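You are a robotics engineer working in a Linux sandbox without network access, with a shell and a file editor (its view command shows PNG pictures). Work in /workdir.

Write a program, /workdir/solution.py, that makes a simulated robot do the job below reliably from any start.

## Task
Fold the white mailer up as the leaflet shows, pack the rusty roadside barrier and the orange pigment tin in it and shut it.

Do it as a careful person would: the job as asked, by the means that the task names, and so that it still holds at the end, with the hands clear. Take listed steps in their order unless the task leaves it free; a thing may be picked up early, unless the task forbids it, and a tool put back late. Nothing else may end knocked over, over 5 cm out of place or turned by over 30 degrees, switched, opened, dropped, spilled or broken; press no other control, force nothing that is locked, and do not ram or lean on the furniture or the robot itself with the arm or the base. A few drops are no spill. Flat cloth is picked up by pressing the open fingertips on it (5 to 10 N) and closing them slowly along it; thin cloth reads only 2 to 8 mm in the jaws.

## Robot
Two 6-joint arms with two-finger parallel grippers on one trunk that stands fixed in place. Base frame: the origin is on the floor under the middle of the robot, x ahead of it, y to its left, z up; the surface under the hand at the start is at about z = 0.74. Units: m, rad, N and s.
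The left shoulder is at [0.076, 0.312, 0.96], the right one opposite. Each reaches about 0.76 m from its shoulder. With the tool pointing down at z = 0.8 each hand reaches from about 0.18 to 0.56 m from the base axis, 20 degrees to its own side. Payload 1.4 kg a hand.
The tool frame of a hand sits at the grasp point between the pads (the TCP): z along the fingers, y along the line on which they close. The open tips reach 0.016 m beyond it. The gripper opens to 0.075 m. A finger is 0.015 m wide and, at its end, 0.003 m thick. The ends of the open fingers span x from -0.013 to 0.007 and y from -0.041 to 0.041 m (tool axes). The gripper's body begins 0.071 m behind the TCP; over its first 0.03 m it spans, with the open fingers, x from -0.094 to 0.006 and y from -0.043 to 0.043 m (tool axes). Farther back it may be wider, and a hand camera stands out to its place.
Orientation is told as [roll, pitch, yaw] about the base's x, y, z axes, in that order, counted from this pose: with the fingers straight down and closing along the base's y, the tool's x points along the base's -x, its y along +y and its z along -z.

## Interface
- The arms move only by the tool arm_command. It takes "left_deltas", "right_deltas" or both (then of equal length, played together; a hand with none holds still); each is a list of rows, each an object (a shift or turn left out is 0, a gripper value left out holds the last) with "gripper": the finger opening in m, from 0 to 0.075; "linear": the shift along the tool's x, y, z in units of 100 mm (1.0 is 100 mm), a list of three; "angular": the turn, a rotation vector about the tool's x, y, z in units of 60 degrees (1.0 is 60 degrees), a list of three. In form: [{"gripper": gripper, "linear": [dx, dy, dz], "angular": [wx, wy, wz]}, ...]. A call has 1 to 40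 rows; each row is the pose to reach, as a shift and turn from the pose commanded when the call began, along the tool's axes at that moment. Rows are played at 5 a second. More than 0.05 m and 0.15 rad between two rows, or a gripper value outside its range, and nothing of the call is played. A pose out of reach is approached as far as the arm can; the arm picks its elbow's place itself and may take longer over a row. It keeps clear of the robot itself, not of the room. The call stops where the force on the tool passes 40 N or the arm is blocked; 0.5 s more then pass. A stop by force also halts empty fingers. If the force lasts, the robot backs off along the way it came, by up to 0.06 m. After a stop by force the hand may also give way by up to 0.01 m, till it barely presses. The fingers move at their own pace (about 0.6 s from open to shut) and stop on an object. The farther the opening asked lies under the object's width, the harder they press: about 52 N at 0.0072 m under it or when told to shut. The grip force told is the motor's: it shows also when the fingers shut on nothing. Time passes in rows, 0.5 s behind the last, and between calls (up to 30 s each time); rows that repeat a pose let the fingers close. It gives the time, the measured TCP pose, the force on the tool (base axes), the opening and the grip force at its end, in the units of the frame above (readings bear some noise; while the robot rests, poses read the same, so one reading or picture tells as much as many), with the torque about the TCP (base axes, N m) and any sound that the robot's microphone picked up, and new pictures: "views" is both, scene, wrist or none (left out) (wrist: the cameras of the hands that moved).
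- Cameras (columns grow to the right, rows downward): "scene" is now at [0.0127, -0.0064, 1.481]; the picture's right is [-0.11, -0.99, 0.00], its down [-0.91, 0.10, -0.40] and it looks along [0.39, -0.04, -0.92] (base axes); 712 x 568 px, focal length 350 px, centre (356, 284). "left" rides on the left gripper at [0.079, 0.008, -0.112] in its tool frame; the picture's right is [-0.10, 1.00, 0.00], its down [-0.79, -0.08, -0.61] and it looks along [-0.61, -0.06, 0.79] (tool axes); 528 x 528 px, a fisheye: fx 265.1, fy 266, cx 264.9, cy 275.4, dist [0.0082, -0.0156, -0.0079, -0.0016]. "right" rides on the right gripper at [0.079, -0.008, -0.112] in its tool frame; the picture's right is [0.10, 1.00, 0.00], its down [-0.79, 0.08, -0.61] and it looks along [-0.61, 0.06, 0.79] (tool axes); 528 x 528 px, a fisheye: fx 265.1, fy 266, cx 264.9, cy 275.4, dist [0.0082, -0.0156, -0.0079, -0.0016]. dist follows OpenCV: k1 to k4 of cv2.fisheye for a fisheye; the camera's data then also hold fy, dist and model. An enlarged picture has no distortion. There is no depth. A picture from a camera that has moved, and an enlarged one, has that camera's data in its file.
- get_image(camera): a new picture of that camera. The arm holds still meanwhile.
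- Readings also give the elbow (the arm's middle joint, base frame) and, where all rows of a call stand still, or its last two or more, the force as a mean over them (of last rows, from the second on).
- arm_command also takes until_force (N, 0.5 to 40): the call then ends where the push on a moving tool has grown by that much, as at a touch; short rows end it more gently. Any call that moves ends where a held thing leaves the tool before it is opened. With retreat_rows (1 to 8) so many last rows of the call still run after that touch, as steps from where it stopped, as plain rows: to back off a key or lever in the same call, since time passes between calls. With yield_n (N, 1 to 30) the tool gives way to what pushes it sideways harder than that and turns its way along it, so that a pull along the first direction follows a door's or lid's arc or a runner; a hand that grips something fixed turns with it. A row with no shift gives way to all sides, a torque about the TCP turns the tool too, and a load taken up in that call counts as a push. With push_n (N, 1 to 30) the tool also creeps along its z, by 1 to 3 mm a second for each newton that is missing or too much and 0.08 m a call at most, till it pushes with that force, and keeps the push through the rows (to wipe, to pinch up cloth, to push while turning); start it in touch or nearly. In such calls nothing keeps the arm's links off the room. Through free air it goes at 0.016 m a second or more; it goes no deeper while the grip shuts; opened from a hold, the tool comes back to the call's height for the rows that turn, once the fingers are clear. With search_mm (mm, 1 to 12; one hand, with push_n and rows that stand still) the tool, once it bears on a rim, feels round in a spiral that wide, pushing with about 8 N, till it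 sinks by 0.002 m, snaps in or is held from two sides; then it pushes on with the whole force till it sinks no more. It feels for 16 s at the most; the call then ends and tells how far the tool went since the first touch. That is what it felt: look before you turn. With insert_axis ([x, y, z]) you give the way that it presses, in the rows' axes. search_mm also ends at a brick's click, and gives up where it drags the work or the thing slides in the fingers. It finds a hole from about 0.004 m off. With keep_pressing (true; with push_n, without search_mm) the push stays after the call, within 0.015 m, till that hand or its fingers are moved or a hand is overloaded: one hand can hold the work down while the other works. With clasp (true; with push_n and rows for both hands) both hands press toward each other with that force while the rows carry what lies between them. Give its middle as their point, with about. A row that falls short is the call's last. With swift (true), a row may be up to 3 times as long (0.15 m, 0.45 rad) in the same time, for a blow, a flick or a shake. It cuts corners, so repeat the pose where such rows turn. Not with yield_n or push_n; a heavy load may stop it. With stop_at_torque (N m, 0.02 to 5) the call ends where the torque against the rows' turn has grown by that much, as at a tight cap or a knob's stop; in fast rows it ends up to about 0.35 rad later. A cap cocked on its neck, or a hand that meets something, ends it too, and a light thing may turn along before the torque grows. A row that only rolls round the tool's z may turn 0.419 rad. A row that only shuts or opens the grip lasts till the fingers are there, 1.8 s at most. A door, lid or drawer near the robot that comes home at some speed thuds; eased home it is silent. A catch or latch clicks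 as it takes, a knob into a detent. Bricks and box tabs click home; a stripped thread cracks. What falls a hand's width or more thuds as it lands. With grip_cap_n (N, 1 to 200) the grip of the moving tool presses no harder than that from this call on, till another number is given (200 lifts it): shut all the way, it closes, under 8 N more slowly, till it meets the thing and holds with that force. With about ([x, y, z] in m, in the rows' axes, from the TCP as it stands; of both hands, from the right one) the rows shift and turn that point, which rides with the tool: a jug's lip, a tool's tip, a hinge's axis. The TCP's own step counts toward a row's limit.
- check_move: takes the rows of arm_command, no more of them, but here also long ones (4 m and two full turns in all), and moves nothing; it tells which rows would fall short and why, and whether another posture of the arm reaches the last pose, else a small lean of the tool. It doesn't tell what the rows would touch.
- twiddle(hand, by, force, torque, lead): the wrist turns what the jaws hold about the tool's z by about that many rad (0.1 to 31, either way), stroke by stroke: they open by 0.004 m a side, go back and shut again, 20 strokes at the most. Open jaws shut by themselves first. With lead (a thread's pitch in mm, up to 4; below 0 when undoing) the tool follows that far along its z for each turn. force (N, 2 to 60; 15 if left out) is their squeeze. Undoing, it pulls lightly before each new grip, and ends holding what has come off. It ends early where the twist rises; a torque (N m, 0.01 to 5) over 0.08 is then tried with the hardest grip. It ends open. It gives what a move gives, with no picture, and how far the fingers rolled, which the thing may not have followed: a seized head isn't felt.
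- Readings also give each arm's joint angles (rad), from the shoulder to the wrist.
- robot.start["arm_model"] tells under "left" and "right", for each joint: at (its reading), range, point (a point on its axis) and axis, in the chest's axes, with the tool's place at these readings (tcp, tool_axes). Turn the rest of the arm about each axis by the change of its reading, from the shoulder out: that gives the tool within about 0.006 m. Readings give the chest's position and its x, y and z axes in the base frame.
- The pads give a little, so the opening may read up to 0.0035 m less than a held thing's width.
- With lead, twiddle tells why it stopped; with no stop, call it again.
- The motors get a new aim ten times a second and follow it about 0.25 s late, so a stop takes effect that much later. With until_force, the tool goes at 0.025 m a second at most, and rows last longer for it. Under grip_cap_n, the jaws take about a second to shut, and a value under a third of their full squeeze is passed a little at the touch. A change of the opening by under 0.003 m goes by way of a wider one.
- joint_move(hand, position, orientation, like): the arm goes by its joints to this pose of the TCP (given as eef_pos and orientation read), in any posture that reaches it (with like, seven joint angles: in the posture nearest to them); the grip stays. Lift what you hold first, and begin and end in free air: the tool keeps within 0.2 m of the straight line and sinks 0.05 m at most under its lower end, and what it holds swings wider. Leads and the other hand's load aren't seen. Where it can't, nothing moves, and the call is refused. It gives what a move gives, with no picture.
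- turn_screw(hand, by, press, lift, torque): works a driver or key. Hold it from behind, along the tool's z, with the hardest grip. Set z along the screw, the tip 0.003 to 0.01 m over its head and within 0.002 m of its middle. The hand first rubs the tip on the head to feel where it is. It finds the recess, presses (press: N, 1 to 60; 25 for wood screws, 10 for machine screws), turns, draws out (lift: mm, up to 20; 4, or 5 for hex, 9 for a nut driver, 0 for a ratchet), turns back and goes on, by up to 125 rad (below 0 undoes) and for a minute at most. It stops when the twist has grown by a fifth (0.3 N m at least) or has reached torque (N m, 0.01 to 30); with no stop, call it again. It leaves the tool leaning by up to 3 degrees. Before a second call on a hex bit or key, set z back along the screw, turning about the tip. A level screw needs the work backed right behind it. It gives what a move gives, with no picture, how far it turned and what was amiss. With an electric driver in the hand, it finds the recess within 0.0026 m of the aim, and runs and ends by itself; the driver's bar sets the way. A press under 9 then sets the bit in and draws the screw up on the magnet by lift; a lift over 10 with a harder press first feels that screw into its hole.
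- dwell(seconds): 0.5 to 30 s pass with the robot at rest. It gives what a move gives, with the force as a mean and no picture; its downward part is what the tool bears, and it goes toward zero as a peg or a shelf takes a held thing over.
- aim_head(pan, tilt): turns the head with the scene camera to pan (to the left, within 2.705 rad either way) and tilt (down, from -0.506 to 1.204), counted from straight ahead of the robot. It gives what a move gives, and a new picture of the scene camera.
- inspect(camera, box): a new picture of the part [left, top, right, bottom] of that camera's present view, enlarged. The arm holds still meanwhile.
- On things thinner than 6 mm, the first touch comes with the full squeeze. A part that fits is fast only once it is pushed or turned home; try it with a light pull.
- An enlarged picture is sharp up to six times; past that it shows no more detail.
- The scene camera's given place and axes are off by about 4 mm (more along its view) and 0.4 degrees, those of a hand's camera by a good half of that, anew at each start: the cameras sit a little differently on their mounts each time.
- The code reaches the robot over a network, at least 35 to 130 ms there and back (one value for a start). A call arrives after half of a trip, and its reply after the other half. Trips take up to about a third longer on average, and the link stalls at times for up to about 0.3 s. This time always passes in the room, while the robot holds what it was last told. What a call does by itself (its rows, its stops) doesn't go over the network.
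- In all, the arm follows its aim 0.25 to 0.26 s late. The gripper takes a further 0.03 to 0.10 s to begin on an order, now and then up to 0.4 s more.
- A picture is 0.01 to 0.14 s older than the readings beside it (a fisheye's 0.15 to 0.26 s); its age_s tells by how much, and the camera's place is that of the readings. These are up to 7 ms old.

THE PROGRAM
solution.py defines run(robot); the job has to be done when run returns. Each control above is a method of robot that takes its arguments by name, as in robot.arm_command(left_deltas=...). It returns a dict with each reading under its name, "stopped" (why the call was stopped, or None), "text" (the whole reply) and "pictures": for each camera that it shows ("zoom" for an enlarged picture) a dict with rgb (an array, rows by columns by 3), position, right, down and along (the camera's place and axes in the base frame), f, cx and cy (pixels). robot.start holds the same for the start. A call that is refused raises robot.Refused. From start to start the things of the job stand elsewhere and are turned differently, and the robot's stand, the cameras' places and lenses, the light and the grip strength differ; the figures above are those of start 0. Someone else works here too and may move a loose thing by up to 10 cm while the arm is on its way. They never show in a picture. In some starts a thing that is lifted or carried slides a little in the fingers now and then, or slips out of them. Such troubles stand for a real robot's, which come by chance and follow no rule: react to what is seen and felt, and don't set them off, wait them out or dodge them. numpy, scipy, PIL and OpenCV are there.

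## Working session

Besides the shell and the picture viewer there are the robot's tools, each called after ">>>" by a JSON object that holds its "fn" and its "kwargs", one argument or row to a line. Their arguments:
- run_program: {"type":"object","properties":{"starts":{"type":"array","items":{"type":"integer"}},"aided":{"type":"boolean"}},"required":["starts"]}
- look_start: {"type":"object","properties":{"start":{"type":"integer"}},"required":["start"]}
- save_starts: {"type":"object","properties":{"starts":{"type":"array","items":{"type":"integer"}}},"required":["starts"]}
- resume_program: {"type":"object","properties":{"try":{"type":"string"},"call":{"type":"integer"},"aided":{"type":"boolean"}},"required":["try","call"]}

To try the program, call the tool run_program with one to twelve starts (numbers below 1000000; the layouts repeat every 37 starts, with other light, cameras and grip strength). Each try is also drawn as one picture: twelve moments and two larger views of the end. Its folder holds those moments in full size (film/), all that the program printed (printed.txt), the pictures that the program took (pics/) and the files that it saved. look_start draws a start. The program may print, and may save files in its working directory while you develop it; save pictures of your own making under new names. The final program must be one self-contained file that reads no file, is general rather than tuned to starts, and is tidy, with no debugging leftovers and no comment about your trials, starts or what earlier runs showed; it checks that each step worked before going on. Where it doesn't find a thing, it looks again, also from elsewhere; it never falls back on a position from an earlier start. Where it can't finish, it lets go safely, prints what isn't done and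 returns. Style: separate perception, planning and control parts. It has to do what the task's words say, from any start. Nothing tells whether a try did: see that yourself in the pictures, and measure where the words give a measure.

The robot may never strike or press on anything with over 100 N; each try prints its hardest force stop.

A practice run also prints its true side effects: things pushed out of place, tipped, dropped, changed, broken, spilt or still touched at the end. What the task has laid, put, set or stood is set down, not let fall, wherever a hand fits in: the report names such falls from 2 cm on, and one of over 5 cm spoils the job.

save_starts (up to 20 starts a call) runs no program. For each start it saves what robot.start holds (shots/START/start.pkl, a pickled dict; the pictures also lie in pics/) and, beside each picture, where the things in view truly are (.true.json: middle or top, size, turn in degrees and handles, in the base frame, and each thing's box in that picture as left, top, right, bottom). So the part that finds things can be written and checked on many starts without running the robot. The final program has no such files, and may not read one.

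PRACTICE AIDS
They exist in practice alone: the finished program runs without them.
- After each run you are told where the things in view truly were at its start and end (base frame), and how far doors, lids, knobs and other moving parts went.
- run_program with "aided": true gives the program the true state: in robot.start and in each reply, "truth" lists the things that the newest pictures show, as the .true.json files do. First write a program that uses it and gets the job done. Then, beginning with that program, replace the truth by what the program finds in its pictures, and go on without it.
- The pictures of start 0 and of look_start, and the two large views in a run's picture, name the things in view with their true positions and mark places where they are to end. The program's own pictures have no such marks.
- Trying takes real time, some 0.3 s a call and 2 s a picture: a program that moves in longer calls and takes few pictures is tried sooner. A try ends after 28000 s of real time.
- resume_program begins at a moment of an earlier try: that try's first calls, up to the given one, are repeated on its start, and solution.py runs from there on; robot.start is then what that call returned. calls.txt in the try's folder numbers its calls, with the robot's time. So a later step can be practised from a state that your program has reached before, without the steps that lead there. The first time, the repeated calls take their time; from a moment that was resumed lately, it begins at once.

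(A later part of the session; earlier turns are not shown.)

```bash
cd /workdir; cat dev/strokes.py
```

```text
TIP = (1, 0, 16)
LENGTHS = {"front": 65.4, "inner": 64.6, "wing": 56.5, "flap": 60.5, "ear": 58.7, "lid": 150.0}


def between(states, step=12.0):
    """These states of the mailer with others between, no more than so many degrees or millimetres apart."""
    way = [states[0]]
    for a, b in zip(states[:-1], states[1:]):
        change = max(np.degrees(np.abs(b.angles - a.angles).sum() + np.linalg.norm(rotvec(b.R @ a.R.T))),
                     np.linalg.norm(b.origin - a.origin) / MM / 2)
        count = max(1, int(np.ceil(change / step)))
        way += [a.toward(b, (i + 1) / count) for i in range(count)]
    return way


def flat_on(mailer, name, pitch, flip, lean=0.0):
    """Tool axes with the pads flat on a panel folded farther by the lean, pointing at its crease but for the pitch."""
    along, out, inside = mailer.axes(name)
    c, s = column(cosd(lean)), column(sind(lean))
    out, inside = c * out + s * inside, c * inside - s * out
    return tool_frame(column(sind(pitch)) * along - column(cosd(pitch)) * out, column(np.sign(flip)) * inside)


def drawn_back(step, distances, opening, mailer=None, touch=None):
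    return [Step(step.p - step.R[..., 2] * d * MM, step.R, (0, 0, 0), opening, mailer or step.mailer,
                 step.touch if touch is None else touch) for d in distances]


def lowest_corner(R):
    return 1 + 5 * np.clip(-R[..., 2, 0] / 0.15, -1, 1)


def pinch_stroke(mailer, name, turn, along, pitch, flip, held=None, gap=2.5, press=26.0):
    """Pinches a panel that lies low between its edge and its crease, and tips it up about the inner fingertip."""
    parent, rest = PANELS[INDEX[name]].parent, mailer[name]
    flat = mailer.folded({name: 0})
    touch = ("table", "footing", name, parent, PANELS[INDEX[parent]].parent or parent)
    edge = LENGTHS[name.split()[-1]] * cosd(rest)
    gap = max(gap, (OPEN - edge) / 2 - 2)

    def step(lean, height, opening, state, push=0.0, share=1.0, speed=0.05):
        R = flat_on(mailer.folded({name: 90 + lean}), name, pitch, flip)
        inner = edge + gap - OPEN if opening == OPEN else edge - opening
        place = flat.on(name, along, inner + (1 - share) * opening / 2, height + 1.5)
        return Step(place, R, vector(lowest_corner(R), share * np.sign(flip) * opening / 2, 16), opening, state,
                    touch, -push * UP, speed)
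    tips = [step(lean, 0, held or OPEN - 2 * gap, mailer.folded({name: rest + lean}), press,
                 speed=0.003 if 0 < lean < 3 and rest < 5 else 0.03)
            for lean in (-2, *np.linspace(2, turn, 5))]
    after = mailer.folded({name: sprung_back(rest + turn)})
    return {"hover": [step(-3, 30 + 65 * sind(rest), OPEN, mailer), step(-3, 8, OPEN, mailer)],
            "land": [step(-3, 0, OPEN, mailer, speed=0.02), step(-3, -1, OPEN, mailer, press, 0.45, 0.03)],
            "tip": tips,
            "leave": [step(turn, 1, OPEN, after), step(turn / 2, 15, OPEN, after, speed=0.1),
                      step(-3, 30 + 65 * sind(after[name]), OPEN, after, speed=0.1)]}


def turning_force(state, crease, rest, place):
    """The push at this place that holds a crease at its angle."""
    _, out, inside = state.axes(crease)
    way = np.cross(np.cross(out, inside), np.mean(np.reshape(place, (-1, 3)), 0) - state.on(crease, 0, 0))
    return way / (way @ way) * crease_moment(crease, rest, state[crease])


def grip_stroke(rest, states, name, along, out, pitch, flip, press=0.0, touch=(), lever=None, bearing=None):
    """Takes a raised panel between the pads, leads it through these states and lets go in the last.

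    While a crease turns, the hand presses down with so many newtons, at the grip or at the bearing (X, Y).
    The lever is a crease that is turned by a push rather than by the pads' hold.
    """
    touch = (name, *touch)

    def step(state, force=0.0, aside=0.0):
        place = state.on(name, along, out, aside)
        push = turning_force(state, lever, rest[lever], place) if lever and force else 0
        return Step(place, flat_on(state, name, pitch, flip), TIP, 0, state, touch, push - force * UP,
                    moment=np.cross(state.at(*bearing) - place, -force * UP) if bearing else (0, 0, 0))
    span = LENGTHS[name.split()[-1]]
    corners = rest.on(name, np.array([-25, 25, 0]), np.array([span, span, 30]))
    astray = (corners - states[0].on(name, 0, 0)) @ states[0].axes(name)[2] / MM
    forces = [0.0] + [press * np.any(a.angles != b.angles) for a, b in zip(states[:-2], states[1:])] + [0.0]
    return {"reach": drawn_back(step(states[0], aside=(astray.min() + astray.max()) / 2), (55, 35, 15, 0),
                                min(np.ptp(astray) + 28, OPEN), rest),
            "lead": [step(state, force) for state, force in zip(states, forces)],
            "leave": drawn_back(step(states[-1]), (0, 25, 50), 32)}


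def flatten_stroke(mailer, name, along, out, pitch, flip, start=72, end=178):
    """Leads a wall upright in a grip, presses it on down with the outer fingertip and lets it come back."""
    rest, after = mailer[name], sprung_back(end)

    def step(angle, rested):
        state, slant = mailer.folded({name: angle}), angle - 88
        opening = 3 + (LENGTHS[name] + 8 - np.min(out)) * sind(slant)
        R = flat_on(mailer.folded({name: 88}), name, pitch * (1 - slant / 180), flip)
        place = state.on(name, along, out, -1.5)
        push = turning_force(state, name, rested, place)
        if rested == rest:
            push = push + state.axes(name)[2] * np.interp(angle, (88, 100, 140, 170), (0, 2.5, 3.5, 13))
        return Step(place, R, vector(1, -np.sign(flip) * opening / 2, 16), opening, state,
                    (name, "floor", "table"), push)
    up = grip_stroke(mailer, [mailer.folded({name: a}) for a in (start, 88)], name, along, out, pitch, flip)
    ease = [step(a, after) for a in np.linspace(end, after, 5)[1:]]
    return {"reach": up["reach"], "lead": up["lead"], "press": [step(a, rest) for a in np.linspace(88, end, 7)[1:]],
            "ease": ease, "leave": drawn_back(ease[-1], (0, 25, 55), 36)}


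def leaning(mailer, lean_x, lean_y, roll):
    """Tool axes with the hand leaning toward the mailer's X and Y, and the jaws turned from its X."""
    z = -mailer.way(np.tan(np.radians(lean_x)), np.tan(np.radians(lean_y)), 1.0)
    return tool_frame(z, mailer.way(cosd(roll), sind(roll)))


def pin_stroke(states, x, y, lean_x, lean_y, roll, press=20.0):
    """Presses the floor to the table with shut fingertips while the mailer goes through these states."""
    R = leaning(states[0], lean_x, lean_y, roll)
    flat = [name for name in ("floor", "back", "left wall", "right wall") if all(s[name] < 5 for s in states)]

    def step(state, height, push=0.0, speed=0.08):
        return Step(state.at(x, y, 3 + height), R, vector(lowest_corner(R), 0, 16), 0, state, ("table", *flat),
                    -push * UP, speed)
    return {"hover": drawn_back(step(states[0], 8), (60, 25, 0), 0),
            "land": [step(states[0], 0, 0, 0.02), step(states[0], -1, press, 0.03)],
            "stay": [step(state, -1, press) for state in states[1:]],
            "leave": drawn_back(step(states[-1], 5), (0, 25, 60), 0)}


def clamp_stroke(states, name, along, out, pitch, flip, press=8.0):
    """Holds the mailer to the table by a wall that is locked, while it goes through these states."""
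    mailer, side = states[0], name.split()[0]
    R, place = flat_on(mailer, name, pitch, flip), mailer.on(name, along, out, 3.4 * (side in HANDS))
    touch = [panel for panel in INDEX if panel.startswith(side) and "wing" not in panel]

    def step(state, force=0.0):
        return Step(place, R, TIP, 0, state, touch, -force * UP, moment=0.7 * np.cross(mailer.origin - place, -force * UP))
    return {"hover": drawn_back(step(mailer), (70, 45, 20, 0), 34), "land": [step(mailer), step(mailer, press)],
            "stay": [step(state, press) for state in states[1:]],
            "leave": [step(states[-1])] + drawn_back(step(states[-1]), (0, 30, 70), 34)}


def roll_stroke(mailer, side, along, pitch, tilt, seat=15.0, press=27.0):
    """Pushes a side wall up and its inner wall over with one fingertip, while the other comes to back the wall.

    Then the hand slides down till its body bears on the roll, whose tabs go home at a light squeeze.
    """
    wall, top, roll = (f"{side} {part}" for part in ("wall", "top", "inner"))
    touch = wall, top, roll, side + " front ear", side + " back ear"
    flip = 1 if side == "right" else -1
    low, rest = mailer[wall], mailer[roll]

    def step(raised, rolled, lean, opening, out=39, push=(0, 0)):
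        over = max(rolled - 140, 0) * 2.25
        state = mailer.folded({wall: raised, top: over, roll: rolled - over})
        return Step(state.on(roll, along, out, -1.5), flat_on(state, wall, pitch, flip, 90 - lean - raised),
                    vector(5, flip * opening / 2, 16), opening, state, touch,
                    push[0] * mailer.way(-flip, 0) - push[1] * UP, 0.05)
    home = mailer.folded({wall: 90, top: 90, roll: 90})

    def seated(height, force=0.0, opening=12):
        return Step(home.on(wall, seat - 63.5, 66.5 + height, 3.2), flat_on(home, wall, 46.5, flip), (3, 0, -71),
                    opening, home, (*touch, "floor", "table", *(name + "!" for name in (*touch, "front"))),
                    -force * UP, 0.03)
    return {"reach": drawn_back(step(low, rest, tilt, 20, 17), (45, 28, 12, 0), 20),
            "over": [step(low + 18, rest + 4, tilt, 20, 18, (1.5, 0)), step(low / 3 + 46, rest + 8, tilt, 34, 26, (1.5, 0)),
                     step(70, rest + 10, tilt / 2 + 23, 48, 33, (1.5, 0)), step(83, rest / 2 + 42, 45, 60, 38, (1.5, 0.5)),
                     step(88, 92, 34, 51, push=(2, 1.5)), step(88, 110, 16, 42, push=(2, 3)),
                     step(88, 128, 0, 35, push=(1.5, 3.5))],
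            "home": [step(89, total, 0, opening, push=(1.5, 4)) for total, opening in ((145, 27), (162, 19), (175, 13))],
            "seat": [seated(14, 3), seated(3, 4), seated(2, press / 2), seated(0, press)],
            "leave": [seated(height, opening=26) for height in (8, 40, 85)]}


def leading_corner(R, way):
    return 1 + 6 * np.clip(R[..., 0] @ way / 0.15, -1, 1)


def wing_stroke(mailer, name, along, pitch, flip, out=36.0):
    """Pushes a wing over with one fingertip, while the other goes behind the lid, and pinches it flat."""
    rest, flat = mailer[name], mailer.folded({name: 0})
    R, (_, outward, inside) = flat_on(flat, name, pitch, flip), flat.axes(name)

    def step(angle, clear, rested=rest, lift=0.0):
        state = mailer.folded({name: angle})
        place, thick = state.on(name, along, out, -1.5 - lift), 3 * (angle < 85)
        opening = max(out * sind(angle) - (1.5 + lift) * cosd(angle) + 1.5 + clear - thick, 0)
        push = turning_force(state, name, rested, place)
        return Step(place, R, vector(leading_corner(R, -outward), np.sign(flip) * (opening / 2 + thick), 16), opening,
                    state, (name, "lid"), push - inside * min(push @ inside, 0), 0.04)
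    first, last = step(rest, 12, lift=7), step(95, 9, 95, 6)
    return {"reach": drawn_back(first, (50, 25, 0), first.opening),
            "close": [step(angle, clear) for angle, clear in ((rest + 12, 10), (85, 8), (105, 5), (128, 2), (152, 0), (178, -4))],
            "leave": [step(160, 6, 160, 3), step(128, 8, 128, 4), *drawn_back(last, (0, 25, 45), last.opening)]}


def tuck_stroke(mailer, along, pitch, flip, lean, out=40.0, narrow=44):
    """One fingertip bends the flap under; the other lands on the lid and brings it down till the flap is in."""
    start, rest, across = mailer.ajar, mailer["flap"], mailer.way(1, 0)

    def pose(state, place, finger, slope, opening, push):
        span, down = mailer.way(0, cosd(slope), sind(slope)), mailer.way(0, sind(slope), -cosd(slope))
        R = tool_frame(column(cosd(pitch)) * down + column(sind(pitch)) * across, column(np.sign(flip)) * span)
        return Step(place + column(along) * across * MM, R,
                    vector(leading_corner(R, -UP), finger * np.sign(flip) * opening / 2, 16), opening, state,
                    ("flap", "lid"), push, 0.04)

    def on_flap(elevation, flap, slope, opening, lift=0.0):
        state = mailer.lid_at(elevation, flap)
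        place = state.on("flap", 0, out + max(100 - flap, 0) / 8, -1.5 - lift)
        push = turning_force(state, "flap", rest, place) + state.axes("lid")[2] * 1.2 * (opening == narrow)
        return pose(state, place, -1, slope, opening, push)

    def astride(elevation, flap=113):
        depth = out * sind(flap) + 1.5 - 1.5 * cosd(flap)
        return on_flap(elevation, flap, max(np.degrees(np.arcsin(depth / narrow)) - elevation, 0), narrow)

    def on_lid(elevation, slope, force, lift=0.0):
        state = mailer.lid_at(elevation, 100)
        return pose(state, state.on("lid", 0, 62, -1.5 - lift), 1, slope, 66, mailer.way(0, -force / 4, -force))
    return {"reach": drawn_back(on_flap(start, rest, lean, 60, 7), (45, 20, 0), 60),
            "close": [on_flap(start - 2, rest + 4, lean, 60), on_flap(start - 8, (rest + 104) / 2, lean / 2, 60),
                      on_flap(start - 10, 100, 0, 60), astride(start - 14, 108),
                      *(astride(e) for e in np.linspace(start - 14, 23, 7)[1:])],
            "leave": [on_lid(19, 18, 3), on_lid(12, 4, 4), *(on_lid(12, 4, 0, lift) for lift in (6, 30, 70))]}


def backstop_stroke(states, along, pitch, flip, away):
    """Puts the back of an open fingertip behind the back wall, while the mailer goes through these states."""
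    wall = states[0].folded({"back": 85})
    flat, inside = flat_on(wall, "back", pitch, flip), wall.axes("back")[2]
    R = tool_frame(flat[..., 2] + column(np.tan(np.radians(away))) * inside, flat[..., 1])

    def step(state, gap):
        return Step(wall.on("back", along, 42, -4.5 - gap), R, vector(1, np.sign(flip) * OPEN / 2, 16), OPEN, state,
                    ("back", "lid"), speed=0.04)
    return {"hover": drawn_back(step(states[0], 18), (35, 15, 0), OPEN, touch=()), "land": [step(states[0], 3)],
            "stay": [step(state, 3) for state in states[1:]],
            "leave": drawn_back(step(states[-1], 14), (0, 20, 45), OPEN, touch=())}


def shut_stroke(mailer, x, out, lean_x, lean_y, roll, press=1.5):
    """Presses the lid down with shut fingertips."""
    R, start = leaning(mailer, lean_x, lean_y, roll), mailer.ajar

    def step(elevation, height, push=0.0, speed=0.03):
        state = mailer.lid_at(elevation, 88 + elevation / 2)
        return Step(state.on("lid", x, out, -1.5 - height), R, vector(lowest_corner(R), 0, 16), 0, state,
                    ("lid", "flap"), -push * UP, speed)
    return {"reach": drawn_back(step(start, 10), (50, 20, 0), 0),
            "close": [step(start, 0), step(start / 2 + 1, 0, press / 2), step(2, 0, press)],
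            "leave": [step(2, 3), step(0, 25, speed=0.08), step(0, 70, speed=0.1)]}


def carry_stroke(mailer, name, good, place, turn, end, lean, height, tip_back=0.0, width=None):
    """Takes one of the goods from above and sets it down at a place; turn and end are the hand's headings there.

    The hand leans along its pads all the while, and toward the mailer's front by tip_back at the end.
    """
    width, clear = width or GOODS[name][1] / MM, 4.0 * (name == "tin")

    def step(spot, heading, raised, opening, back=0.0, push=0.0, speed=0.08):
        ahead = vector(cosd(heading), sind(heading), 0)
        down = -UP - column(np.tan(np.radians(lean))) * ahead + column(np.tan(np.radians(back))) * mailer.way(0, 1)
        R = tool_frame(down, np.cross(UP, ahead))
        up = clear + raised + np.abs(R[..., 2, 1]) * width / 2
        return Step(spot + column(up) * UP * MM, R, vector(lowest_corner(R), 0, 16), opening, mailer,
                    (name, "table", "floor"), -push * UP, speed)
    source, held, wide = good.centre - good.half[2] * UP, width - 8, width + 24
    return {"hover": [step(source, turn, max(height, 55), wide)],
            "reach": [step(source, turn, 14, wide), step(source, turn, 0, wide, push=3.0 * (clear == 0), speed=0.03)],
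            "lift": [step(source, turn, 8, held, speed=0.03), step(source, turn, height, held)],
            "back": [step(source, turn, 8, held), step(source, turn, 0, held, speed=0.02),
                     step(source, turn, 0, wide), step(source, turn, height, wide)],
            "set": [step(place, end, height, held, tip_back), step(place, end, 10, held, tip_back, speed=0.05),
                    step(place, end, 0, held, tip_back, 1.0, 0.02)],
            "leave": [step(place, end, raised, width + 12, tip_back) for raised in (0, 25, max(height, 55))]}
```

```bash
cd /workdir; cat dev/moves.py; cat dev/model.py
```

```text
class Move:
    """A stroke whose free values are yet to be chosen; build takes the mailer and those values."""

    def __init__(self, what, build, hands=HANDS, **ranges):
        self.what, self.build, self.hands, self.ranges = what, build, hands, ranges


class Plan:
    """A move with its hand and its values; called with the mailer, it gives the stroke."""

    def __init__(self, move, hand, cost, values):
        self.move, self.hand, self.cost, self.values = move, hand, cost, values

    def __call__(self, mailer, **more):
        return self.move.build(mailer, **self.values, **more)


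def through(mailer, changes):
    """The mailer's states as these changes, of creases or of its pose, are made one after the other."""
    states = [mailer]
    for change in changes:
        states.append(states[-1].folded(change) if isinstance(change, dict) else states[-1].laid(*change))
    return between(states[1:], 15)


SPOTS = {"front": (-80, 80), "inner": (-40, 40, 0, 60), "ear": (-4, 14, 5, 8)}
GRIPS = {"front": dict(along=(-75, 75, 0, 150), out=(22, 35), pitch=(-45, 45, 0, 40)),
         "inner": dict(along=(-45, 45, 0, 60), out=(25, 38), pitch=(-45, 45, 0, 40)),
         "ear": dict(along=(-12, 16), out=(18, 38), pitch=(-55, 125)),
         "flap": dict(along=(-55, 55, 0, 80), out=(28, 42), pitch=(-50, 50, 0, 40)),
         "wing": dict(along=(-24, -10), out=(26, 42), pitch=(20, 100))}


def pinch_move(name, hands=HANDS):
    def build(mailer, along, **values):
        beside_notch = np.sign(along) * (24 + 0.7 * np.abs(along)) if name == "front" else along
        return pinch_stroke(mailer, name, 48, beside_notch, **values)
    return Move(f"the edge of the {name}", build, hands, along=SPOTS[name.split()[-1]], pitch=(-35, 35, 0, 12), flip=FLIP)


def bend_move(name, changes, press=3.0, hands=HANDS, touch=(), lever=None, bearing=None, **ranges):
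    def build(mailer, **values):
        return grip_stroke(mailer, through(mailer, changes), name, press=press, touch=touch, lever=lever,
                           bearing=bearing, **values)
    return Move("the " + name, build, hands, **{**GRIPS[name.split()[-1]], **ranges}, flip=FLIP)


def back_ear_move(side):
    ear = side + " back ear"
    return bend_move(ear, [{ear: 60}, {ear: 154}, {ear: 95}], out=(20, 32), pitch=(-55, 55, 0, 45))


def back_wall_move(side, angle):
    """Lifts the back wall by an ear; with the lid's weight on it, it rests lower than other panels do."""
    ear = side + " back ear"
    return bend_move(ear, [{ear: 88}, {"back": angle}, {"back": 0.73 * angle - 28}], 6.0, lever="back")


def front_ear_move(side):
    ear = side + " front ear"

    def build(mailer, **values):
        changes = [{ear: mailer[ear], "front": 88}, {ear: 160}, {ear: 90}, {"front": 90}]
        return grip_stroke(mailer, through(mailer, changes), ear, press=4.0, bearing=(0, -61.5), **values)
    return Move("the " + ear, build, along=(-8, 6), out=(28, 42), pitch=(55, 125, 90, 25), flip=FLIP)


def side_move(side):
    wall, inner = side + " wall", side + " inner"
    return bend_move(inner, [{inner: 55}, {wall: 25, inner: 65}, {wall: 60, inner: 58}, {wall: 84, inner: 44},
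                             {wall: 44, inner: 46}], 1.0, [side], (side + " back ear", side + " front ear"), wall)


def flatten_move(hand):
    return Move("the front wall", lambda mailer, **values: flatten_stroke(mailer, "front", **values), [hand],
                along=(-70, 70, 0, 60), out=(44, 48), pitch=(-30, 30, 0, 15), flip=FLIP)


def roll_move(side):
    return Move(f"the {side} roll", lambda mailer, **values: roll_stroke(mailer, side, **values), [side],
                along=(-30, 20), pitch=(0, 50), tilt=(46, 60, 56, 6))


def pin_move(hand, states=(), x=(-20, 62)):
    side = 1 if hand == "right" else -1
    return Move("the floor", lambda mailer, x, **values: pin_stroke([mailer, *states], side * x, **values), [hand],
                x=x, y=(-25, 50), lean_x=(-35, 35, 0, 20), lean_y=(-35, 35, 0, 20), roll=(-180, 180))


def side_pin_move(hand, states=()):
    return pin_move(hand, states, (110, 152))


def clamp_move(hand, states=()):
    wall = hand + " wall"
    return Move("the " + wall, lambda mailer, **values: clamp_stroke([mailer, *states], wall, **values), [hand],
                along=(-30, 25), out=(25, 42), pitch=(10, 60, 25, 25), flip=FLIP)


def front_clamp_move(hand, states=()):
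    way = 1 if hand == "right" else -1

    def build(mailer, along, lean, **values):
        return clamp_stroke([mailer, *states], "front", way * along, pitch=-way * lean, **values)
    return Move("the front", build, [hand], along=(-20, 45, 15, 40), out=(28, 40), lean=(10, 52, 35, 25), flip=FLIP)


def prop_move(hand, states=()):
    """Holds the back wall upright, and the mailer to the table, by a back ear."""
    ear = hand + " back ear"

    def build(mailer, **values):
        upright = through(mailer, [{ear: 88}, {"back": 90}])
        stroke = grip_stroke(mailer, upright + upright[-1:], ear, press=6.0, lever="back", bearing=(0, 61.5), **values)
        stroke["lead"].pop()
        held = stroke["lead"][-1]
        stroke["stay"] = [Step(held.p, held.R, (0, 0, 0), 0, state, held.touch) for state in (held.mailer, *states)]
        return stroke
    return Move("the " + ear, build, [hand], along=(-5, 18), out=(25, 42), pitch=(20, 80, 60, 25), flip=FLIP)


def slide_move(mailer, name, way):
    """Slides the mailer by a raised panel; the front wall is stood up on the way."""
    held = max(mailer[name], 62)
    changes = [{name: held}, {name: max(held, 90)}, *way[:-1:3], way[-1], {name: max(mailer[name], 54)}]
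    return bend_move(name, changes, **({"pitch": (-55, 125)} if "ear" in name else {}))


def flap_move(angle):
    """Bends the flap with the lid led back a little, so that the hand needn't point upward."""
    return bend_move("flap", [{}, {"lid": -19, "flap": angle}, {"lid": -2, "flap": sprung_back(angle) + 3}], 5.0, bearing=(0, 55))


def reopen_move():
    return bend_move("flap", [{}, {"lid": -15, "flap": 75}, {"lid": 5, "flap": 60}], 3.0, bearing=(0, 30))


def wing_move(side, angle):
    wing = side + " wing"
    return bend_move(wing, [{}, {wing: angle}, {wing: sprung_back(angle) + 3}], 5.0, [side], bearing=(0, 55))


def wing_flat_move(side):
    wing = side + " wing"
    return Move("the " + wing, lambda mailer, **values: wing_stroke(mailer, wing, **values), [side],
                along=(-28, 0), pitch=(10, 55, 25, 25), flip=FLIP)


def tuck_move(hand):
    way = 1 if hand == "right" else -1

    def build(mailer, tilt, **values):
        return tuck_stroke(mailer, pitch=-way * tilt, **values)
    return Move("the flap", build, [hand], along=(-20, 20, 0, 10), tilt=(5, 40, 22, 12), lean=(0, 35, 0, 25), flip=FLIP)


def backstop_move(hand, states=()):
    way = 1 if hand == "right" else -1

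    def build(mailer, along, lean, **values):
        return backstop_stroke([mailer, *states], way * along, -way * lean, **values)
    return Move("the back wall", build, [hand], along=(-15, 30, 0, 15), lean=(15, 65, 40, 30), away=(10, 40, 15, 25), flip=FLIP)


def shut_move():
    return Move("the lid", shut_stroke, x=(-40, 40, 0, 30), out=(85, 105), lean_x=(-30, 30, 0, 20),
                lean_y=(-30, 15, 0, 20), roll=(-180, 180))


def carry_move(room, name, place, heading, height, **ranges):
    """Carries one of the goods to place(mailer, **values), the barrier so that it lies along heading(mailer)."""
    def build(mailer, turn, end, lean, tip_back=0.0, width=None, **values):
        good = room.blocks[name]
        if name == "barrier":
            turn, end = np.degrees(good.yaw) + 180 * (turn > 0), heading(mailer) + 180 * (end > 0)
        return carry_stroke(mailer, name, good, place(mailer, **values), turn, end, lean, height, tip_back, width)
    return Move("the " + name, build, HANDS[::-1], turn=(-180, 180), end=(-180, 180), lean=(-35, 35, 0, 15), **ranges)


def aside_move(room, name, pose):
    return carry_move(room, name, lambda mailer: np.r_[pose[:2], TABLE], lambda mailer: pose[2], 34)


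PACKING = {"barrier": dict(x=(-1, 1), y=(17, 27, 23, 3), tip_back=(0, 20, 0, 12)),
           "tin": dict(x=(-35, 35, 0, 40), y=(-29, -22, -26, 2))}


def pack_move(room, name):
    return carry_move(room, name, lambda mailer, x, y: mailer.at(x, y, 3), lambda mailer: mailer.yaw, 88, **PACKING[name])

CARD = 0.003


def arc(centre, radius, start, end, count=6):
    a = np.radians(np.linspace(start, end, count))
    return list(zip(centre[0] + radius * np.cos(a), centre[1] + radius * np.sin(a)))


def mirrored(half):
    """The whole of a line that is given on its +X side."""
    return half + [(-x, y) for x, y in half[::-1]]


class Panel:
    """A stiff piece of the blank: its crease and its cut edges, in millimetres on the flat blank."""

    def __init__(self, name, parent, pivot, outward, cuts, outline=None):
        self.name, self.parent = name, parent
        self.pivot = np.r_[pivot, 0.0] / 1000
        self.outward = np.r_[outward, 0.0]
        self.axis = np.cross(self.outward, UP)
        self.along = np.abs(self.axis) * (-1 if outward[0] and pivot[1] > 0 else 1)
        self.outline = np.array(outline or cuts[0], float) / 1000
        self.cuts = [np.array(c, float) / 1000 for c in cuts]
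        self.corner = self.outline.min(0)
        size = np.ceil((self.outline.max(0) - self.corner) * 2000).astype(int) + 1
        self.mask = np.zeros(size[::-1], np.uint8)
        cv2.fillPoly(self.mask, [np.round((self.outline - self.corner) * 2000).astype(np.int32)], 1)

    def holds(self, xy):
        i = np.round((xy - self.corner) * 2000).astype(int)
        inside = ((i >= 0) & (i < self.mask.shape[::-1])).all(-1)
        inside[inside] = self.mask[i[inside][:, 1], i[inside][:, 0]] > 0
        return inside


def blank_panels():
    """X runs along the front wall, Y toward the lid, from the middle of the floor."""
    front_edge = mirrored([(94.8, -126.9)] + arc((0, -126.9), 10.8, 0, 75, 4))
    panels = [
        Panel("floor", None, (0, 0), (1, 0), [], mirrored([(98.3, -61.5), (98.3, 61.5)])),
        Panel("front", "floor", (0, -61.5), (0, -1), [front_edge], front_edge + [(-94.8, -61.5), (94.8, -61.5)]),
        Panel("back", "floor", (0, 61.5), (0, 1), [], mirrored([(94.8, 61.5), (94.8, 126.5)])),
        Panel("lid", "back", (0, 126.5), (0, 1), [], mirrored([(87.5, 126.5), (87.5, 246.5)])),
        Panel("flap", "lid", (0, 246.5), (0, 1), [mirrored([(83.1, 248.5)] + arc((61.1, 285), 22, 0, 90))]),
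    ]
    for side, s in (("left", -1), ("right", 1)):
        def line(points, t=1):
            return [(s * x, t * y) for x, y in points]

        def both(points):
            return line(points) + line(points[::-1], -1)
        for end, t in (("front", -1), ("back", 1)):
            ear = line([(97, 65), (149.5, 65), (153.5, 69), (153.5, 109), (128.5, 122.8), (97, 124.8)], t)
            panels.append(Panel(f"{side} {end} ear", end, (s * 94.8, t * 94.5), (s, 0), [ear],
                                line([(94.8, 65)], t) + ear + line([(94.8, 125)], t)))
        inner = both([(170.1, 59), (234.7, 56.3)])
        rim = line([(171, 59), (234.7, 56.3), (234.7, 45)])
        wing = line([(89, 129.5), (104, 134.4), (120, 146.3), (133, 162), (144, 181), (144, 221.2), (89, 241)])
        panels += [
            Panel(side + " wall", "floor", (s * 98.3, 0), (s, 0),
                  [line([(99, 63.3), (163.3, 63.3)], t) for t in (1, -1)], both([(98.3, 63.3), (163.3, 63.3)])),
            Panel(side + " top", side + " wall", (s * 163.3, 0), (s, 0), [], both([(163.3, 59), (170.1, 59)])),
            Panel(side + " inner", side + " top", (s * 170.1, 0), (s, 0),
                  [rim, both([(234.7, 19)]), [(x, -y) for x, y in rim]], inner),
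            Panel(side + " wing", "lid", (s * 87.5, 185), (s, 0), [wing],
                  line([(87.5, 129)]) + wing + line([(87.5, 242)])),
        ]
    return panels


PANELS = blank_panels()
INDEX = {p.name: i for i, p in enumerate(PANELS)}


def ancestry():
    table = np.zeros((len(PANELS), len(PANELS)), bool)
    for i, p in enumerate(PANELS[1:], 1):
        table[i] = table[INDEX[p.parent]]
        table[i, i] = True
    return table


CARRIED_BY = ancestry()


class Mailer:
    """Where the floor lies and how far each crease is folded; frames take the flat blank to each panel's place."""

    def __init__(self, origin, R, angles=None):
        self.origin, self.R = np.array(origin, float), np.array(R, float)
        self.angles = np.zeros(len(PANELS)) if angles is None else np.array(angles, float)
        self.yaw = np.degrees(np.arctan2(self.R[1, 0], self.R[0, 0]))
        self.frames = [(self.R, self.origin + self.R[:, 2] * CARD / 2)]
        for p, angle in zip(PANELS[1:], self.angles[1:]):
            R, t = self.frames[INDEX[p.parent]]
            fold = rot(p.axis, angle)
            self.frames.append((R @ fold, t + R @ (p.pivot - fold @ p.pivot)))

    def __getitem__(self, name):
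        return float(np.degrees(self.angles[INDEX[name]]))

    def folded(self, changes):
        angles = self.angles.copy()
        for name, degrees in changes.items():
            angles[INDEX[name]] = np.radians(degrees)
        return Mailer(self.origin, self.R, angles)

    @property
    def ajar(self):
        """How many degrees the lid is short of shut."""
        return 180 - self["back"] - self["lid"]

    def lid_at(self, ajar, flap):
        return self.folded({"lid": 180 - self["back"] - ajar, "flap": flap})

    def latched(self, side):
        return self[side + " wall"] > 80 and self[side + " top"] > 70

    def locked(self):
        """The creases that a side holds fast once it is rolled in, with their angles."""
        angles = {}
        for side in filter(self.latched, HANDS):
            angles.update({name: 90 for name in INDEX if name.startswith(side) and "wing" not in name}, front=86, back=87)
        return angles

    def encloses(self, points, margin=0.0):
        """Whether these points lie over the floor, by so many millimetres, with walls round them."""
        x, y, _ = np.moveaxis(np.abs((points - self.origin) @ self.R) / MM, -1, 0)
        return (x < 90 - margin) & (y < 60 - margin) & all(map(self.latched, HANDS))

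    def laid(self, x, y, yaw):
        return Mailer([x, y, TABLE], rot(UP, np.radians(yaw)), self.angles)

    def toward(self, other, share):
        turn = cv2.Rodrigues(rotvec(other.R @ self.R.T) * share)[0]
        return Mailer(self.origin + share * (other.origin - self.origin), turn @ self.R,
                      self.angles + share * (other.angles - self.angles))

    def at(self, x, y, z=0.0):
        """The point so many millimetres from the floor's middle, in the mailer's axes."""
        return self.origin + self.way(x, y, z) * MM

    def way(self, x, y, z=0.0):
        return vector(x, y, z) @ self.R.T

    def axes(self, name):
        """A panel's directions: along its crease (with X, or Y, or down once it stands), away from it, and inside."""
        panel, R = PANELS[INDEX[name]], self.frames[INDEX[name]][0]
        return R @ panel.along, R @ panel.outward, R[:, 2]

    def on(self, name, along, out, inside=0.0):
        """The point so many millimetres from the middle of a panel's crease, in the panel's directions."""
        R, t = self.frames[INDEX[name]]
        return t + R @ PANELS[INDEX[name]].pivot + vector(along, out, inside) @ np.array(self.axes(name)) * MM


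def sprung_back(folded):
    """The angle at which a crease comes to rest after it was folded so far."""
    return max(0.0, 0.6 * (folded - 16))


def crease_moment(name, rest, angle):
    """What it takes (N m) to hold a crease that rested at one angle at another."""
    panel = PANELS[INDEX[name]]
    length = np.ptp(panel.outline @ panel.axis[:2])
    rest = max(rest, 0.0)
    return (1.3 if "wall" in name else 0.7) * length * np.clip((angle - rest) / (rest / 1.5 + 16), 0, 1)


def rim_of(mailer):
    """Points round all the panels."""
    rims = [np.linspace(p.outline, np.roll(p.outline, 1, 0), 4 if len(p.outline) < 8 else 1, endpoint=False)
            for p in PANELS]
    return np.vstack([rim.reshape(-1, 2) @ R[:, :2].T + t for rim, (R, t) in zip(rims, mailer.frames)])
```

```bash
cd /workdir; wc runs/063_*/log.txt; cut -c1-260 runs/063_start19/log.txt | tail -130
```

```text
   164   2016  13691 runs/063_start0/log.txt
   218   3043  20795 runs/063_start1/log.txt
   238   3278  22380 runs/063_start13/log.txt
   219   2908  19625 runs/063_start16/log.txt
   336   5098  33221 runs/063_start19/log.txt
   130   1698  11125 runs/063_start2/log.txt
   216   2940  19369 runs/063_start4/log.txt
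   314   4844  31029 runs/063_start6/log.txt
   270   3959  25199 runs/063_start7/log.txt
   312   4423  30113 runs/063_start8/log.txt
  2417  34207 226547 total
   !! call 456 stopped: stopped in row 25 (right hand): the arm was blocked; the commanded pose is now the measured one
   !! call 457 stopped: stopped in row 25 (right hand): the arm was blocked; the commanded pose is now the measured one
  [459] squeezed R tip[86, 26, 21] err[-1, -1, 0] w=13.2 F[1, 0, 3] | Rtop=87 Rinner=92 @434,96,-77
   !! call 460 stopped: stopped in row 25 (right hand): the arm was blocked; the commanded pose is now the measured one
   !! call 461 stopped: stopped in row 25 (right hand): the arm was blocked; the commanded pose is now the measured one
   !! call 462 stopped: stopped in row 25 (right hand): the arm was blocked; the commanded pose is now the measured one
  [464] squeezed R tip[85, 25, 21] err[-1, -1, 0] w=13.2 F[3, -1, 2] |  @434,96,-77
  [469] look 255/342 front=84 back=87 Lfe=76 Lbe=89 Ltop=-9 Linner=49 Rfe=90 Rbe=90 Rwall=90 Rtop=90 Rinner=90 @423,95,-78 | true: Ltop=0 Linner=40 434,96,-78
== right call 470 t=1129 real=2500
>> left
  plan(1) the front L 0.0 along=0 out=34 pitch=0 flip=0
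  [476] look 188/309 front=85 back=87 Lfe=77 Lbe=89 Ltop=-8 Linner=50 Rfe=90 Rbe=90 Rwall=90 Rtop=90 Rinner=90 @431,93,-82 | true: Lbe=76 442,92,-82
  [478] gripped L tip[1, -66, 37] err[1, -1, 2] w=2.3 F[0, 0, 1] | front=84 back=84 Lbe=76 @440,91,-82 z1 tilt1
  [479] led L tip[48, -64, 38] err[1, 0, 3] w=2.3 F[1, 3, 0] | front=89 @449,30,-96 z6 tilt5
  [482] look 268/356 front=88 back=86 Lfe=77 Lbe=87 Ltop=-8 Linner=50 Rfe=90 Rbe=90 Rwall=90 Rtop=90 Rinner=90 @439,30,-97 | true: Lbe=76 Rtop=86 447,30,-97
  plan(3) the right wall R 1.9 along=-3 out=29 pitch=50 flip=1
  [486] look 408/547 front=87 back=86 Lfe=76 Lbe=87 Ltop=-8 Linner=48 Rfe=90 Rbe=90 Rwall=90 Rtop=90 Rinner=90 @438,30,-96 | true: Lbe=76 Rtop=86 447,30,-97
  [487] pinned R tip[93, -1, 30] err[-2, 2, -1] w=8.6 F[-1, 1, 6] |  @446,33,-96
  plan(1) the left inner L 0.4 along=-7 out=37 pitch=16 flip=-1
  [490] look 549/655 front=87 back=86 Lfe=75 Lbe=89 Ltop=-7 Linner=48 Rfe=90 Rbe=90 Rwall=90 Rtop=90 Rinner=90 @437,31,-95 | true: Ltop=0 Linner=40 445,32,-96
  [492] gripped L tip[-196, -11, 27] err[0, -3, 1] w=2.0 F[-1, 1, 0] | Linner=45 @445,32,-96
  [493] led L tip[-154, -10, 88] err[1, -3, 0] w=2.0 F[0, -2, -1] | front=87 Lfe=83 Lbe=81 Lwall=45 Linner=38 @445,31,-96
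  [496] look 480/622 front=86 back=86 Lfe=79 Lbe=87 Lwall=36 Ltop=-6 Linner=47 Rfe=90 Rbe=90 Rwall=90 Rtop=90 Rinner=90 @438,31,-95 | true: Ltop=1 Linner=38 445,31,-96
  plan(1) the left roll L 0.0 along=6 pitch=31 tilt=56
  [499] look 462/602 front=86 back=86 Lfe=80 Lbe=86 Lwall=36 Ltop=-6 Linner=46 Rfe=90 Rbe=90 Rwall=90 Rtop=90 Rinner=90 @437,30,-95 | true: Ltop=1 Linner=38 445,31,-96
  [501] rolled L tip[-83, 7, 53] err[3, -2, -1] w=34.4 F[-3, -4, 3] | Lfe=90 Lbe=90 Lwall=90 Ltop=12 Linner=116 @445,30,-96
   !! call 507 stopped: stopped in row 3 (left hand): the held thing left the tool; the commanded pose is now the measured one
  [508] seated L tip[-93, 20, 19] err[2, 3, 7] w=11.7 F[-2, -6, 20] | Ltop=64 Linner=113 @447,28,-97
  [511] squeezed L tip[-94, 16, 12] err[1, 0, 2] w=12.6 F[0, -5, 27] | Ltop=70 Linner=107 @447,28,-97
  [514] squeezed L tip[-94, 16, 11] err[1, 0, 2] w=13.0 F[0, -5, 28] | Linner=109 @448,28,-97
  [517] squeezed L tip[-93, 16, 11] err[2, 0, 1] w=13.0 F[-2, -4, 28] |  @448,28,-97
  [520] squeezed L tip[-93, 16, 11] err[2, 0, 1] w=12.9 F[-1, -4, 27] |  @448,28,-97
  [523] squeezed L tip[-93, 16, 10] err[2, 0, 1] w=13.0 F[-2, -3, 27] |  @448,28,-97
  [526] look 274/365 front=86 back=87 Lfe=80 Lbe=86 Lwall=52 Ltop=20 Linner=93 Rfe=90 Rbe=90 Rwall=90 Rtop=90 Rinner=90 @440,28,-96 | true: Lfe=84 Ltop=40 Linner=74 448,30,-96
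  plan(1) the left roll L 0.0 along=16 pitch=37 tilt=56
  [530] look 443/554 front=85 back=86 Lfe=80 Lbe=86 Lwall=50 Ltop=22 Linner=93 Rfe=90 Rbe=90 Rwall=90 Rtop=90 Rinner=90 @440,29,-96 | true: Lfe=84 Ltop=40 Linner=74 448,30,-96
  [532] rolled L tip[-84, 10, 46] err[2, -9, -8] w=35.0 F[-1, -1, 2] | Lwall=87 Ltop=46 Linner=93 @447,28,-96
  [538] seated L tip[-94, 12, 16] err[1, -4, 5] w=11.9 F[0, -6, 21] | Lwall=90 Ltop=69 Linner=108 @448,28,-97
  [541] squeezed L tip[-93, 9, 10] err[2, -7, 1] w=13.0 F[-2, -6, 29] |  @448,28,-97
  [544] squeezed L tip[-93, 10, 10] err[2, -6, 1] w=12.6 F[0, -6, 29] |  @448,27,-97
  [547] squeezed L tip[-94, 9, 9] err[1, -7, 0] w=13.0 F[-1, -5, 29] |  @448,27,-97
   ~~ call 550 heard: click, click
  [550] squeezed L tip[-94, 9, 8] err[1, -7, -1] w=12.6 F[1, -3, 27] | Ltop=89 Linner=91 @448,27,-97
  [553] squeezed L tip[-94, 8, 7] err[1, -7, -2] w=12.6 F[1, -4, 26] |  @448,27,-97
  [558] look 271/346 front=85 back=87 Lfe=90 Lbe=90 Lwall=90 Ltop=90 Linner=90 Rfe=90 Rbe=90 Rwall=90 Rtop=90 Rinner=90 @441,28,-97 | true: Rinner=94 448,28,-97
== left call 559 t=1297 real=2877
>> pack
  plan(1) the front L 0.0 along=1 out=24 pitch=0 flip=1
  [564] look 173/212 front=85 back=87 Lfe=90 Lbe=90 Lwall=90 Ltop=90 Linner=90 Rfe=90 Rbe=90 Rwall=90 Rtop=90 Rinner=90 @465,40,-97 | true: Rtop=85 Rinner=94 473,40,-97
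  !! ASTRAY File "solution.py", line 2004, in approach
  [568] look 228/289 front=85 back=87 Lfe=90 Lbe=90 Lwall=90 Ltop=90 Linner=90 Rfe=90 Rbe=90 Rwall=89 Rtop=90 Rinner=90 @465,40,-97 | true:  473,40,-97
  plan(1) the front L 0.0 along=-1 out=31 pitch=0 flip=1
  [575] look 243/308 front=85 back=87 Lfe=90 Lbe=90 Lwall=90 Ltop=90 Linner=90 Rfe=90 Rbe=90 Rwall=89 Rtop=90 Rinner=90 @465,40,-97 | true: Rtop=85 Rinner=94 473,40,-97
  [577] gripped L tip[-4, -66, 32] err[-3, -2, 0] w=2.0 F[1, 1, 1] | Linner=89 Rtop=85 Rinner=94 @471,41,-97 z1 tilt1
  [578] led L tip[12, -148, 33] err[-2, -2, 0] w=2.0 F[3, 3, -1] |  @387,31,-102 z3 tilt2
  [581] look 249/293 front=86 back=86 Lfe=90 Lbe=90 Lwall=90 Ltop=90 Linner=90 Rfe=90 Rbe=90 Rwall=90 Rtop=90 Rinner=90 @378,31,-102 | true: Rtop=85 Rinner=94 386,31,-102
  plan(1) the barrier R 0.7 turn=121 end=180 lean=-4 x=-1 y=22 tip_back=9
  [589] picked R tip[277, -19, -2] err[1, -1, -2] w=35.0 F[0, 1, 3] |  @386,31,-102
  [593] look 192/226 front=86 back=87 Lfe=90 Lbe=90 Lwall=90 Ltop=90 Linner=90 Rfe=90 Rbe=90 Rwall=90 Rtop=90 Rinner=90 @377,32,-102 | true: Rtop=85 Rinner=94 386,31,-102
  [598] set R tip[0, 22, 4] err[2, 0, -2] w=35.0 F[2, -1, 1] |  @386,31,-102
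  left at [0.395 0.029 0.758] [0.398 0.03  0.755] 77.0
  plan(1) the tin R 1.1 turn=105 end=-13 lean=-12 x=21 y=-26
  [609] picked R tip[236, 204, 5] err[0, 0, 0] w=39.4 F[-1, 0, 0] |  @385,32,-102
  [613] look 353/386 front=86 back=86 Lfe=90 Lbe=90 Lwall=90 Ltop=90 Linner=90 Rfe=90 Rbe=90 Rwall=90 Rtop=90 Rinner=90 @376,32,-102 | true: Rtop=85 Rinner=94 385,32,-102
  [618] set R tip[21, -22, 12] err[0, -1, 4] w=39.4 F[1, -1, 5] |  @385,32,-102
  left at [0.346 0.017 0.754] [0.348 0.015 0.752] 0.0
   {} [([0.409, 0.028, 0.755], 77.0, 0), ([0.36, 0.015, 0.752], 134.0, 0)]
== pack call 621 t=1423 real=3088
>> wings
  plan(5) the front L 0.0 along=-1 out=27 pitch=-0 flip=1
  [625] look 234/283 front=86 back=87 Lfe=90 Lbe=90 Lwall=90 Ltop=90 Linner=90 Rfe=90 Rbe=90 Rwall=90 Rtop=90 Rinner=90 @376,31,-102 | true: Rtop=85 Rinner=94 385,32,-102
  [627] gripped L tip[-2, -65, 29] err[-2, -2, 1] w=2.0 F[0, -2, 2] |  @383,32,-102 z1 tilt1
  [628] led L tip[10, -63, 30] err[-1, 1, 1] w=2.0 F[3, 4, 0] | front=89 @385,35,-90 z3 tilt3
  [631] look 165/229 front=87 back=87 Lfe=90 Lbe=90 Lwall=90 Ltop=90 Linner=90 Rfe=90 Rbe=90 Rwall=90 Rtop=90 Rinner=90 @377,35,-90 | true: Rtop=84 Rinner=95 384,35,-90
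  plan(1) the left wing L 0.0 along=-12 out=26 pitch=43 flip=-1
  [634] look 391/452 front=87 back=87 lid=-4 Lfe=90 Lbe=90 Lwall=90 Ltop=90 Linner=90 Rfe=90 Rbe=90 Rwall=90 Rtop=90 Rinner=90 @377,33,-90 | true: Rtop=84 384,35,-90
  [636] gripped L tip[-115, 72, 136] err[-1, -2, 0] w=2.0 F[-1, 1, 0] | lid=-2 @382,35,-89
  [637] led L tip[-104, 54, 139] err[-1, 1, 0] w=2.0 F[0, -3, 0] | Lwing=53 @384,33,-89
  [640] look 409/491 front=87 back=86 lid=-4 Lfe=90 Lbe=90 Lwall=90 Ltop=90 Linner=90 Lwing=45 Rfe=90 Rbe=90 Rwall=90 Rtop=90 Rinner=90 @376,32,-89 | true: Rtop=84 Rinner=95 384,33,-89
  plan(1) the right wing R 0.0 along=-23 out=30 pitch=28 flip=0
  [644] look 393/474 front=87 back=86 lid=-4 Lfe=90 Lbe=90 Lwall=90 Ltop=90 Linner=90 Lwing=47 Rfe=90 Rbe=90 Rwall=90 Rtop=90 Rinner=90 @375,34,-89 | true: Rtop=84 Rinner=95 384,33,-89
  [646] gripped R tip[116, 77, 146] err[-1, 1, -1] w=2.0 F[1, 2, 0] | Lwing=46 @383,33,-90
  [647] led R tip[105, 51, 149] err[0, -1, -1] w=2.0 F[1, -1, 2] | Rwing=51 @386,39,-92
  [650] look 413/503 front=87 back=86 lid=-4 Lfe=90 Lbe=90 Lwall=90 Ltop=90 Linner=90 Lwing=47 Rfe=90 Rbe=90 Rwall=89 Rtop=90 Rinner=90 Rwing=46 @377,40,-92 | true: Rtop=84 Rinner=95 386,39,-92
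  plan(2) the front R 0.0 along=16 out=29 lean=35 flip=-1
  [653] look 296/392 front=87 back=87 lid=-4 Lfe=90 Lbe=90 Lwall=90 Ltop=90 Linner=90 Lwing=47 Rfe=90 Rbe=90 Rwall=90 Rtop=90 Rinner=90 Rwing=44 @376,42,-93 | true: Rtop=84 Rinner=95 Rwing=47 386,39,-92
  [654] pinned R tip[12, -62, 32] err[-4, 1, 1] w=2.1 F[-2, -1, 8] | Rwing=47 @387,38,-94
  plan(1) the left wing L 0.1 along=0 pitch=33 flip=1
  [657] look 271/381 front=87 back=87 lid=-4 Lfe=90 Lbe=90 Lwall=90 Ltop=90 Linner=90 Lwing=47 Rfe=90 Rbe=90 Rwall=90 Rtop=90 Rinner=90 Rwing=46 @379,38,-94 | true: Rtop=84 Rinner=95 387,38,-94
  [659] close L tip[-66, 73, 120] err[-11, 3, 1] w=5.2 F[-3, -7, 2] | Lwing=172 @387,36,-95
  [663] look 252/380 front=87 back=87 lid=-4 Lfe=90 Lbe=90 Lwall=90 Ltop=90 Linner=90 Lwing=90 Rfe=90 Rbe=90 Rwall=90 Rtop=90 Rinner=90 Rwing=45 @380,37,-95 | true: Rtop=84 Rinner=95 387,36,-95
  plan(2) the front L 0.0 along=15 out=31 lean=35 flip=0
  [668] look 362/457 front=87 back=86 lid=-4 Lfe=90 Lbe=90 Lwall=90 Ltop=90 Linner=90 Lwing=89 Rfe=90 Rbe=90 Rwall=90 Rtop=90 Rinner=90 Rwing=47 @379,35,-95 | true: Rtop=84 Rinner=95 387,36,-95
  [669] pinned L tip[-15, -63, 33] err[1, 0, 0] w=2.1 F[0, 4, 6] | Lwing=90 @388,36,-94 z1 tilt1
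  plan(1) the right wing R 5.7 along=-9 pitch=20 flip=0
  [672] look 220/324 front=87 back=87 lid=-4 Lfe=90 Lbe=90 Lwall=90 Ltop=90 Linner=90 Lwing=89 Rfe=90 Rbe=90 Rwall=89 Rtop=90 Rinner=90 Rwing=46 @378,37,-94 | true: Rtop=84 Rinner=95 388,37,-94 z1 tilt1
  [674] close R tip[63, 76, 126] err[9, 5, -2] w=5.0 F[9, -3, 3] | Rwing=172 @389,40,-93
  [678] look 202/315 front=87 back=87 lid=-5 Lfe=90 Lbe=90 Lwall=90 Ltop=90 Linner=90 Lwing=89 Rfe=90 Rbe=90 Rwall=90 Rtop=90 Rinner=90 Rwing=90 @379,40,-93 | true: Rtop=84 Rinner=95 389,40,-93
== wings call 679 t=1573 real=3431
>> shut
  plan(2) the flap R 4.1 along=-31 out=31 pitch=-46 flip=1
  [684] look 329/380 front=87 back=87 lid=-4 Lfe=90 Lbe=90 Lwall=90 Ltop=90 Linner=90 Lwing=90 Rfe=90 Rbe=90 Rwall=90 Rtop=90 Rinner=90 Rwing=90 @381,38,-93 | true: Rtop=84 Rinner=95 388,38,-93
  [686] gripped R tip[-30, 83, 213] err[1, -1, -3] w=2.0 F[2, -3, 0] | Rwing=91 @387,39,-94
  [687] led R tip[-29, 51, 202] err[2, 0, -2] w=2.0 F[-2, 2, 1] | flap=60 @387,40,-93
  [690] look 255/346 front=87 back=87 flap=52 Lfe=90 Lbe=90 Lwall=90 Ltop=90 Linner=90 Lwing=90 Rfe=90 Rbe=90 Rwall=90 Rtop=90 Rinner=90 Rwing=90 @378,39,-93 | true: Rtop=84 Rinner=95 387,40,-93
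  plan(2) the back wall R 0.9 along=-2 lean=57 away=11 flip=1
  [694] look 254/345 front=87 back=87 lid=-4 flap=52 Lfe=90 Lbe=90 Lwall=90 Ltop=90 Linner=90 Lwing=90 Rfe=90 Rbe=90 Rwall=90 Rtop=90 Rinner=90 Rwing=90 @378,40,-93 | true: lid=-0 Rtop=84 Rinner=95 387,40,-93
  [695] pinned R tip[-5, 112, 34] err[3, 3, -2] w=75.0 F[2, -6, 1] | lid=0 flap=50 @385,41,-94
  plan(1) the flap L 0.3 along=-0 tilt=22 lean=12 flip=1
  [698] look 334/402 front=87 back=87 lid=-4 flap=52 Lfe=90 Lbe=90 Lwall=90 Ltop=90 Linner=90 Lwing=90 Rfe=90 Rbe=90 Rwall=90 Rtop=90 Rinner=90 Rwing=90 @376,40,-94 | true: lid=0 Rtop=84 Rinner=95 385,41,-94
  [700] steer L tip[4, 72, 227] err[-1, 2, 3] w=59.7 F[1, 2, 2] | lid=3 @385,41,-94
  [701] steer L tip[5, 52, 202] err[0, 1, 1] w=59.6 F[0, 2, 4] | lid=11 flap=73 @385,41,-94
  [702] steer L tip[4, 50, 184] err[-2, 1, 3] w=59.7 F[-2, -4, 2] | flap=94 @385,41,-94
  [703] steer L tip[5, 34, 175] err[0, -1, 2] w=43.7 F[1, 2, 5] | lid=16 flap=102 @385,41,-94
  [704] steer L tip[5, 17, 159] err[-1, -3, 0] w=43.8 F[1, 3, 6] | lid=27 flap=109 @385,41,-94
  [705] steer L tip[6, 15, 150] err[0, 9, 4] w=43.9 F[0, 3, 5] | flap=117 @385,41,-94
  [706] steer L tip[6, 0, 138] err[0, 7, 3] w=44.1 F[1, 3, 4] | lid=37 @385,41,-94
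  [707] steer L tip[6, -14, 124] err[0, 4, 3] w=44.1 F[2, 3, 4] | lid=49 @385,41,-94
  [708] steer L tip[5, -27, 104] err[0, -1, -2] w=44.1 F[-4, 0, 3] | lid=64 flap=112 @385,41,-94
  [709] steer L tip[5, -32, 86] err[-1, -1, -3] w=44.1 F[0, 2, 4] | lid=76 flap=109 @387,40,-94
  [713] look 163/217 front=87 back=86 lid=86 flap=90 Lfe=90 Lbe=90 Lwall=90 Ltop=90 Linner=90 Lwing=90 Rfe=90 Rbe=90 Rwall=89 Rtop=90 Rinner=90 Rwing=90 @380,42,-94 | true: Rtop=84 Rinner=95 388,41,-94
  [713] look 166/298 front=87 back=86 lid=49 flap=57 Lfe=90 Lbe=90 Lwall=90 Ltop=90 Linner=90 Lwing=90 Rfe=90 Rbe=90 Rwall=90 Rtop=90 Rinner=90 Rwing=88 @380,41,-94 | true: lid=87 flap=90 Rtop=84 Rinner=95 388,41,-94
  plan(1) the lid L 0.0 x=0 out=99 lean_x=-1 lean_y=-0 roll=142
  [717] look 186/206 front=87 back=86 lid=86 flap=90 Lfe=90 Lbe=90 Lwall=90 Ltop=90 Linner=90 Lwing=90 Rfe=90 Rbe=90 Rwall=90 Rtop=90 Rinner=90 Rwing=90 @379,40,-94 | true: Rtop=84 Rinner=95 388,41,-94
  [719] close L tip[-1, -35, 71] err[-1, -1, 0] w=0.0 F[1, 1, 2] | lid=94 flap=85 @388,41,-94
  [723] look 212/242 front=87 back=87 lid=85 flap=88 Lfe=90 Lbe=90 Lwall=90 Ltop=90 Linner=90 Lwing=90 Rfe=90 Rbe=90 Rwall=90 Rtop=90 Rinner=90 Rwing=90 @379,40,-94 | true: lid=94 Rtop=84 Rinner=95 388,41,-94
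== shut call 723 t=1662 real=3632
>> end
  [725] look 111/121 front=87 back=86 lid=85 flap=88 Lfe=90 Lbe=90 Lwall=90 Ltop=90 Linner=90 Lwing=90 Rfe=90 Rbe=90 Rwall=90 Rtop=90 Rinner=90 Rwing=90 @379,40,-94 | true:  388,41,-94
== end call 725 t=1668 real=3641
```

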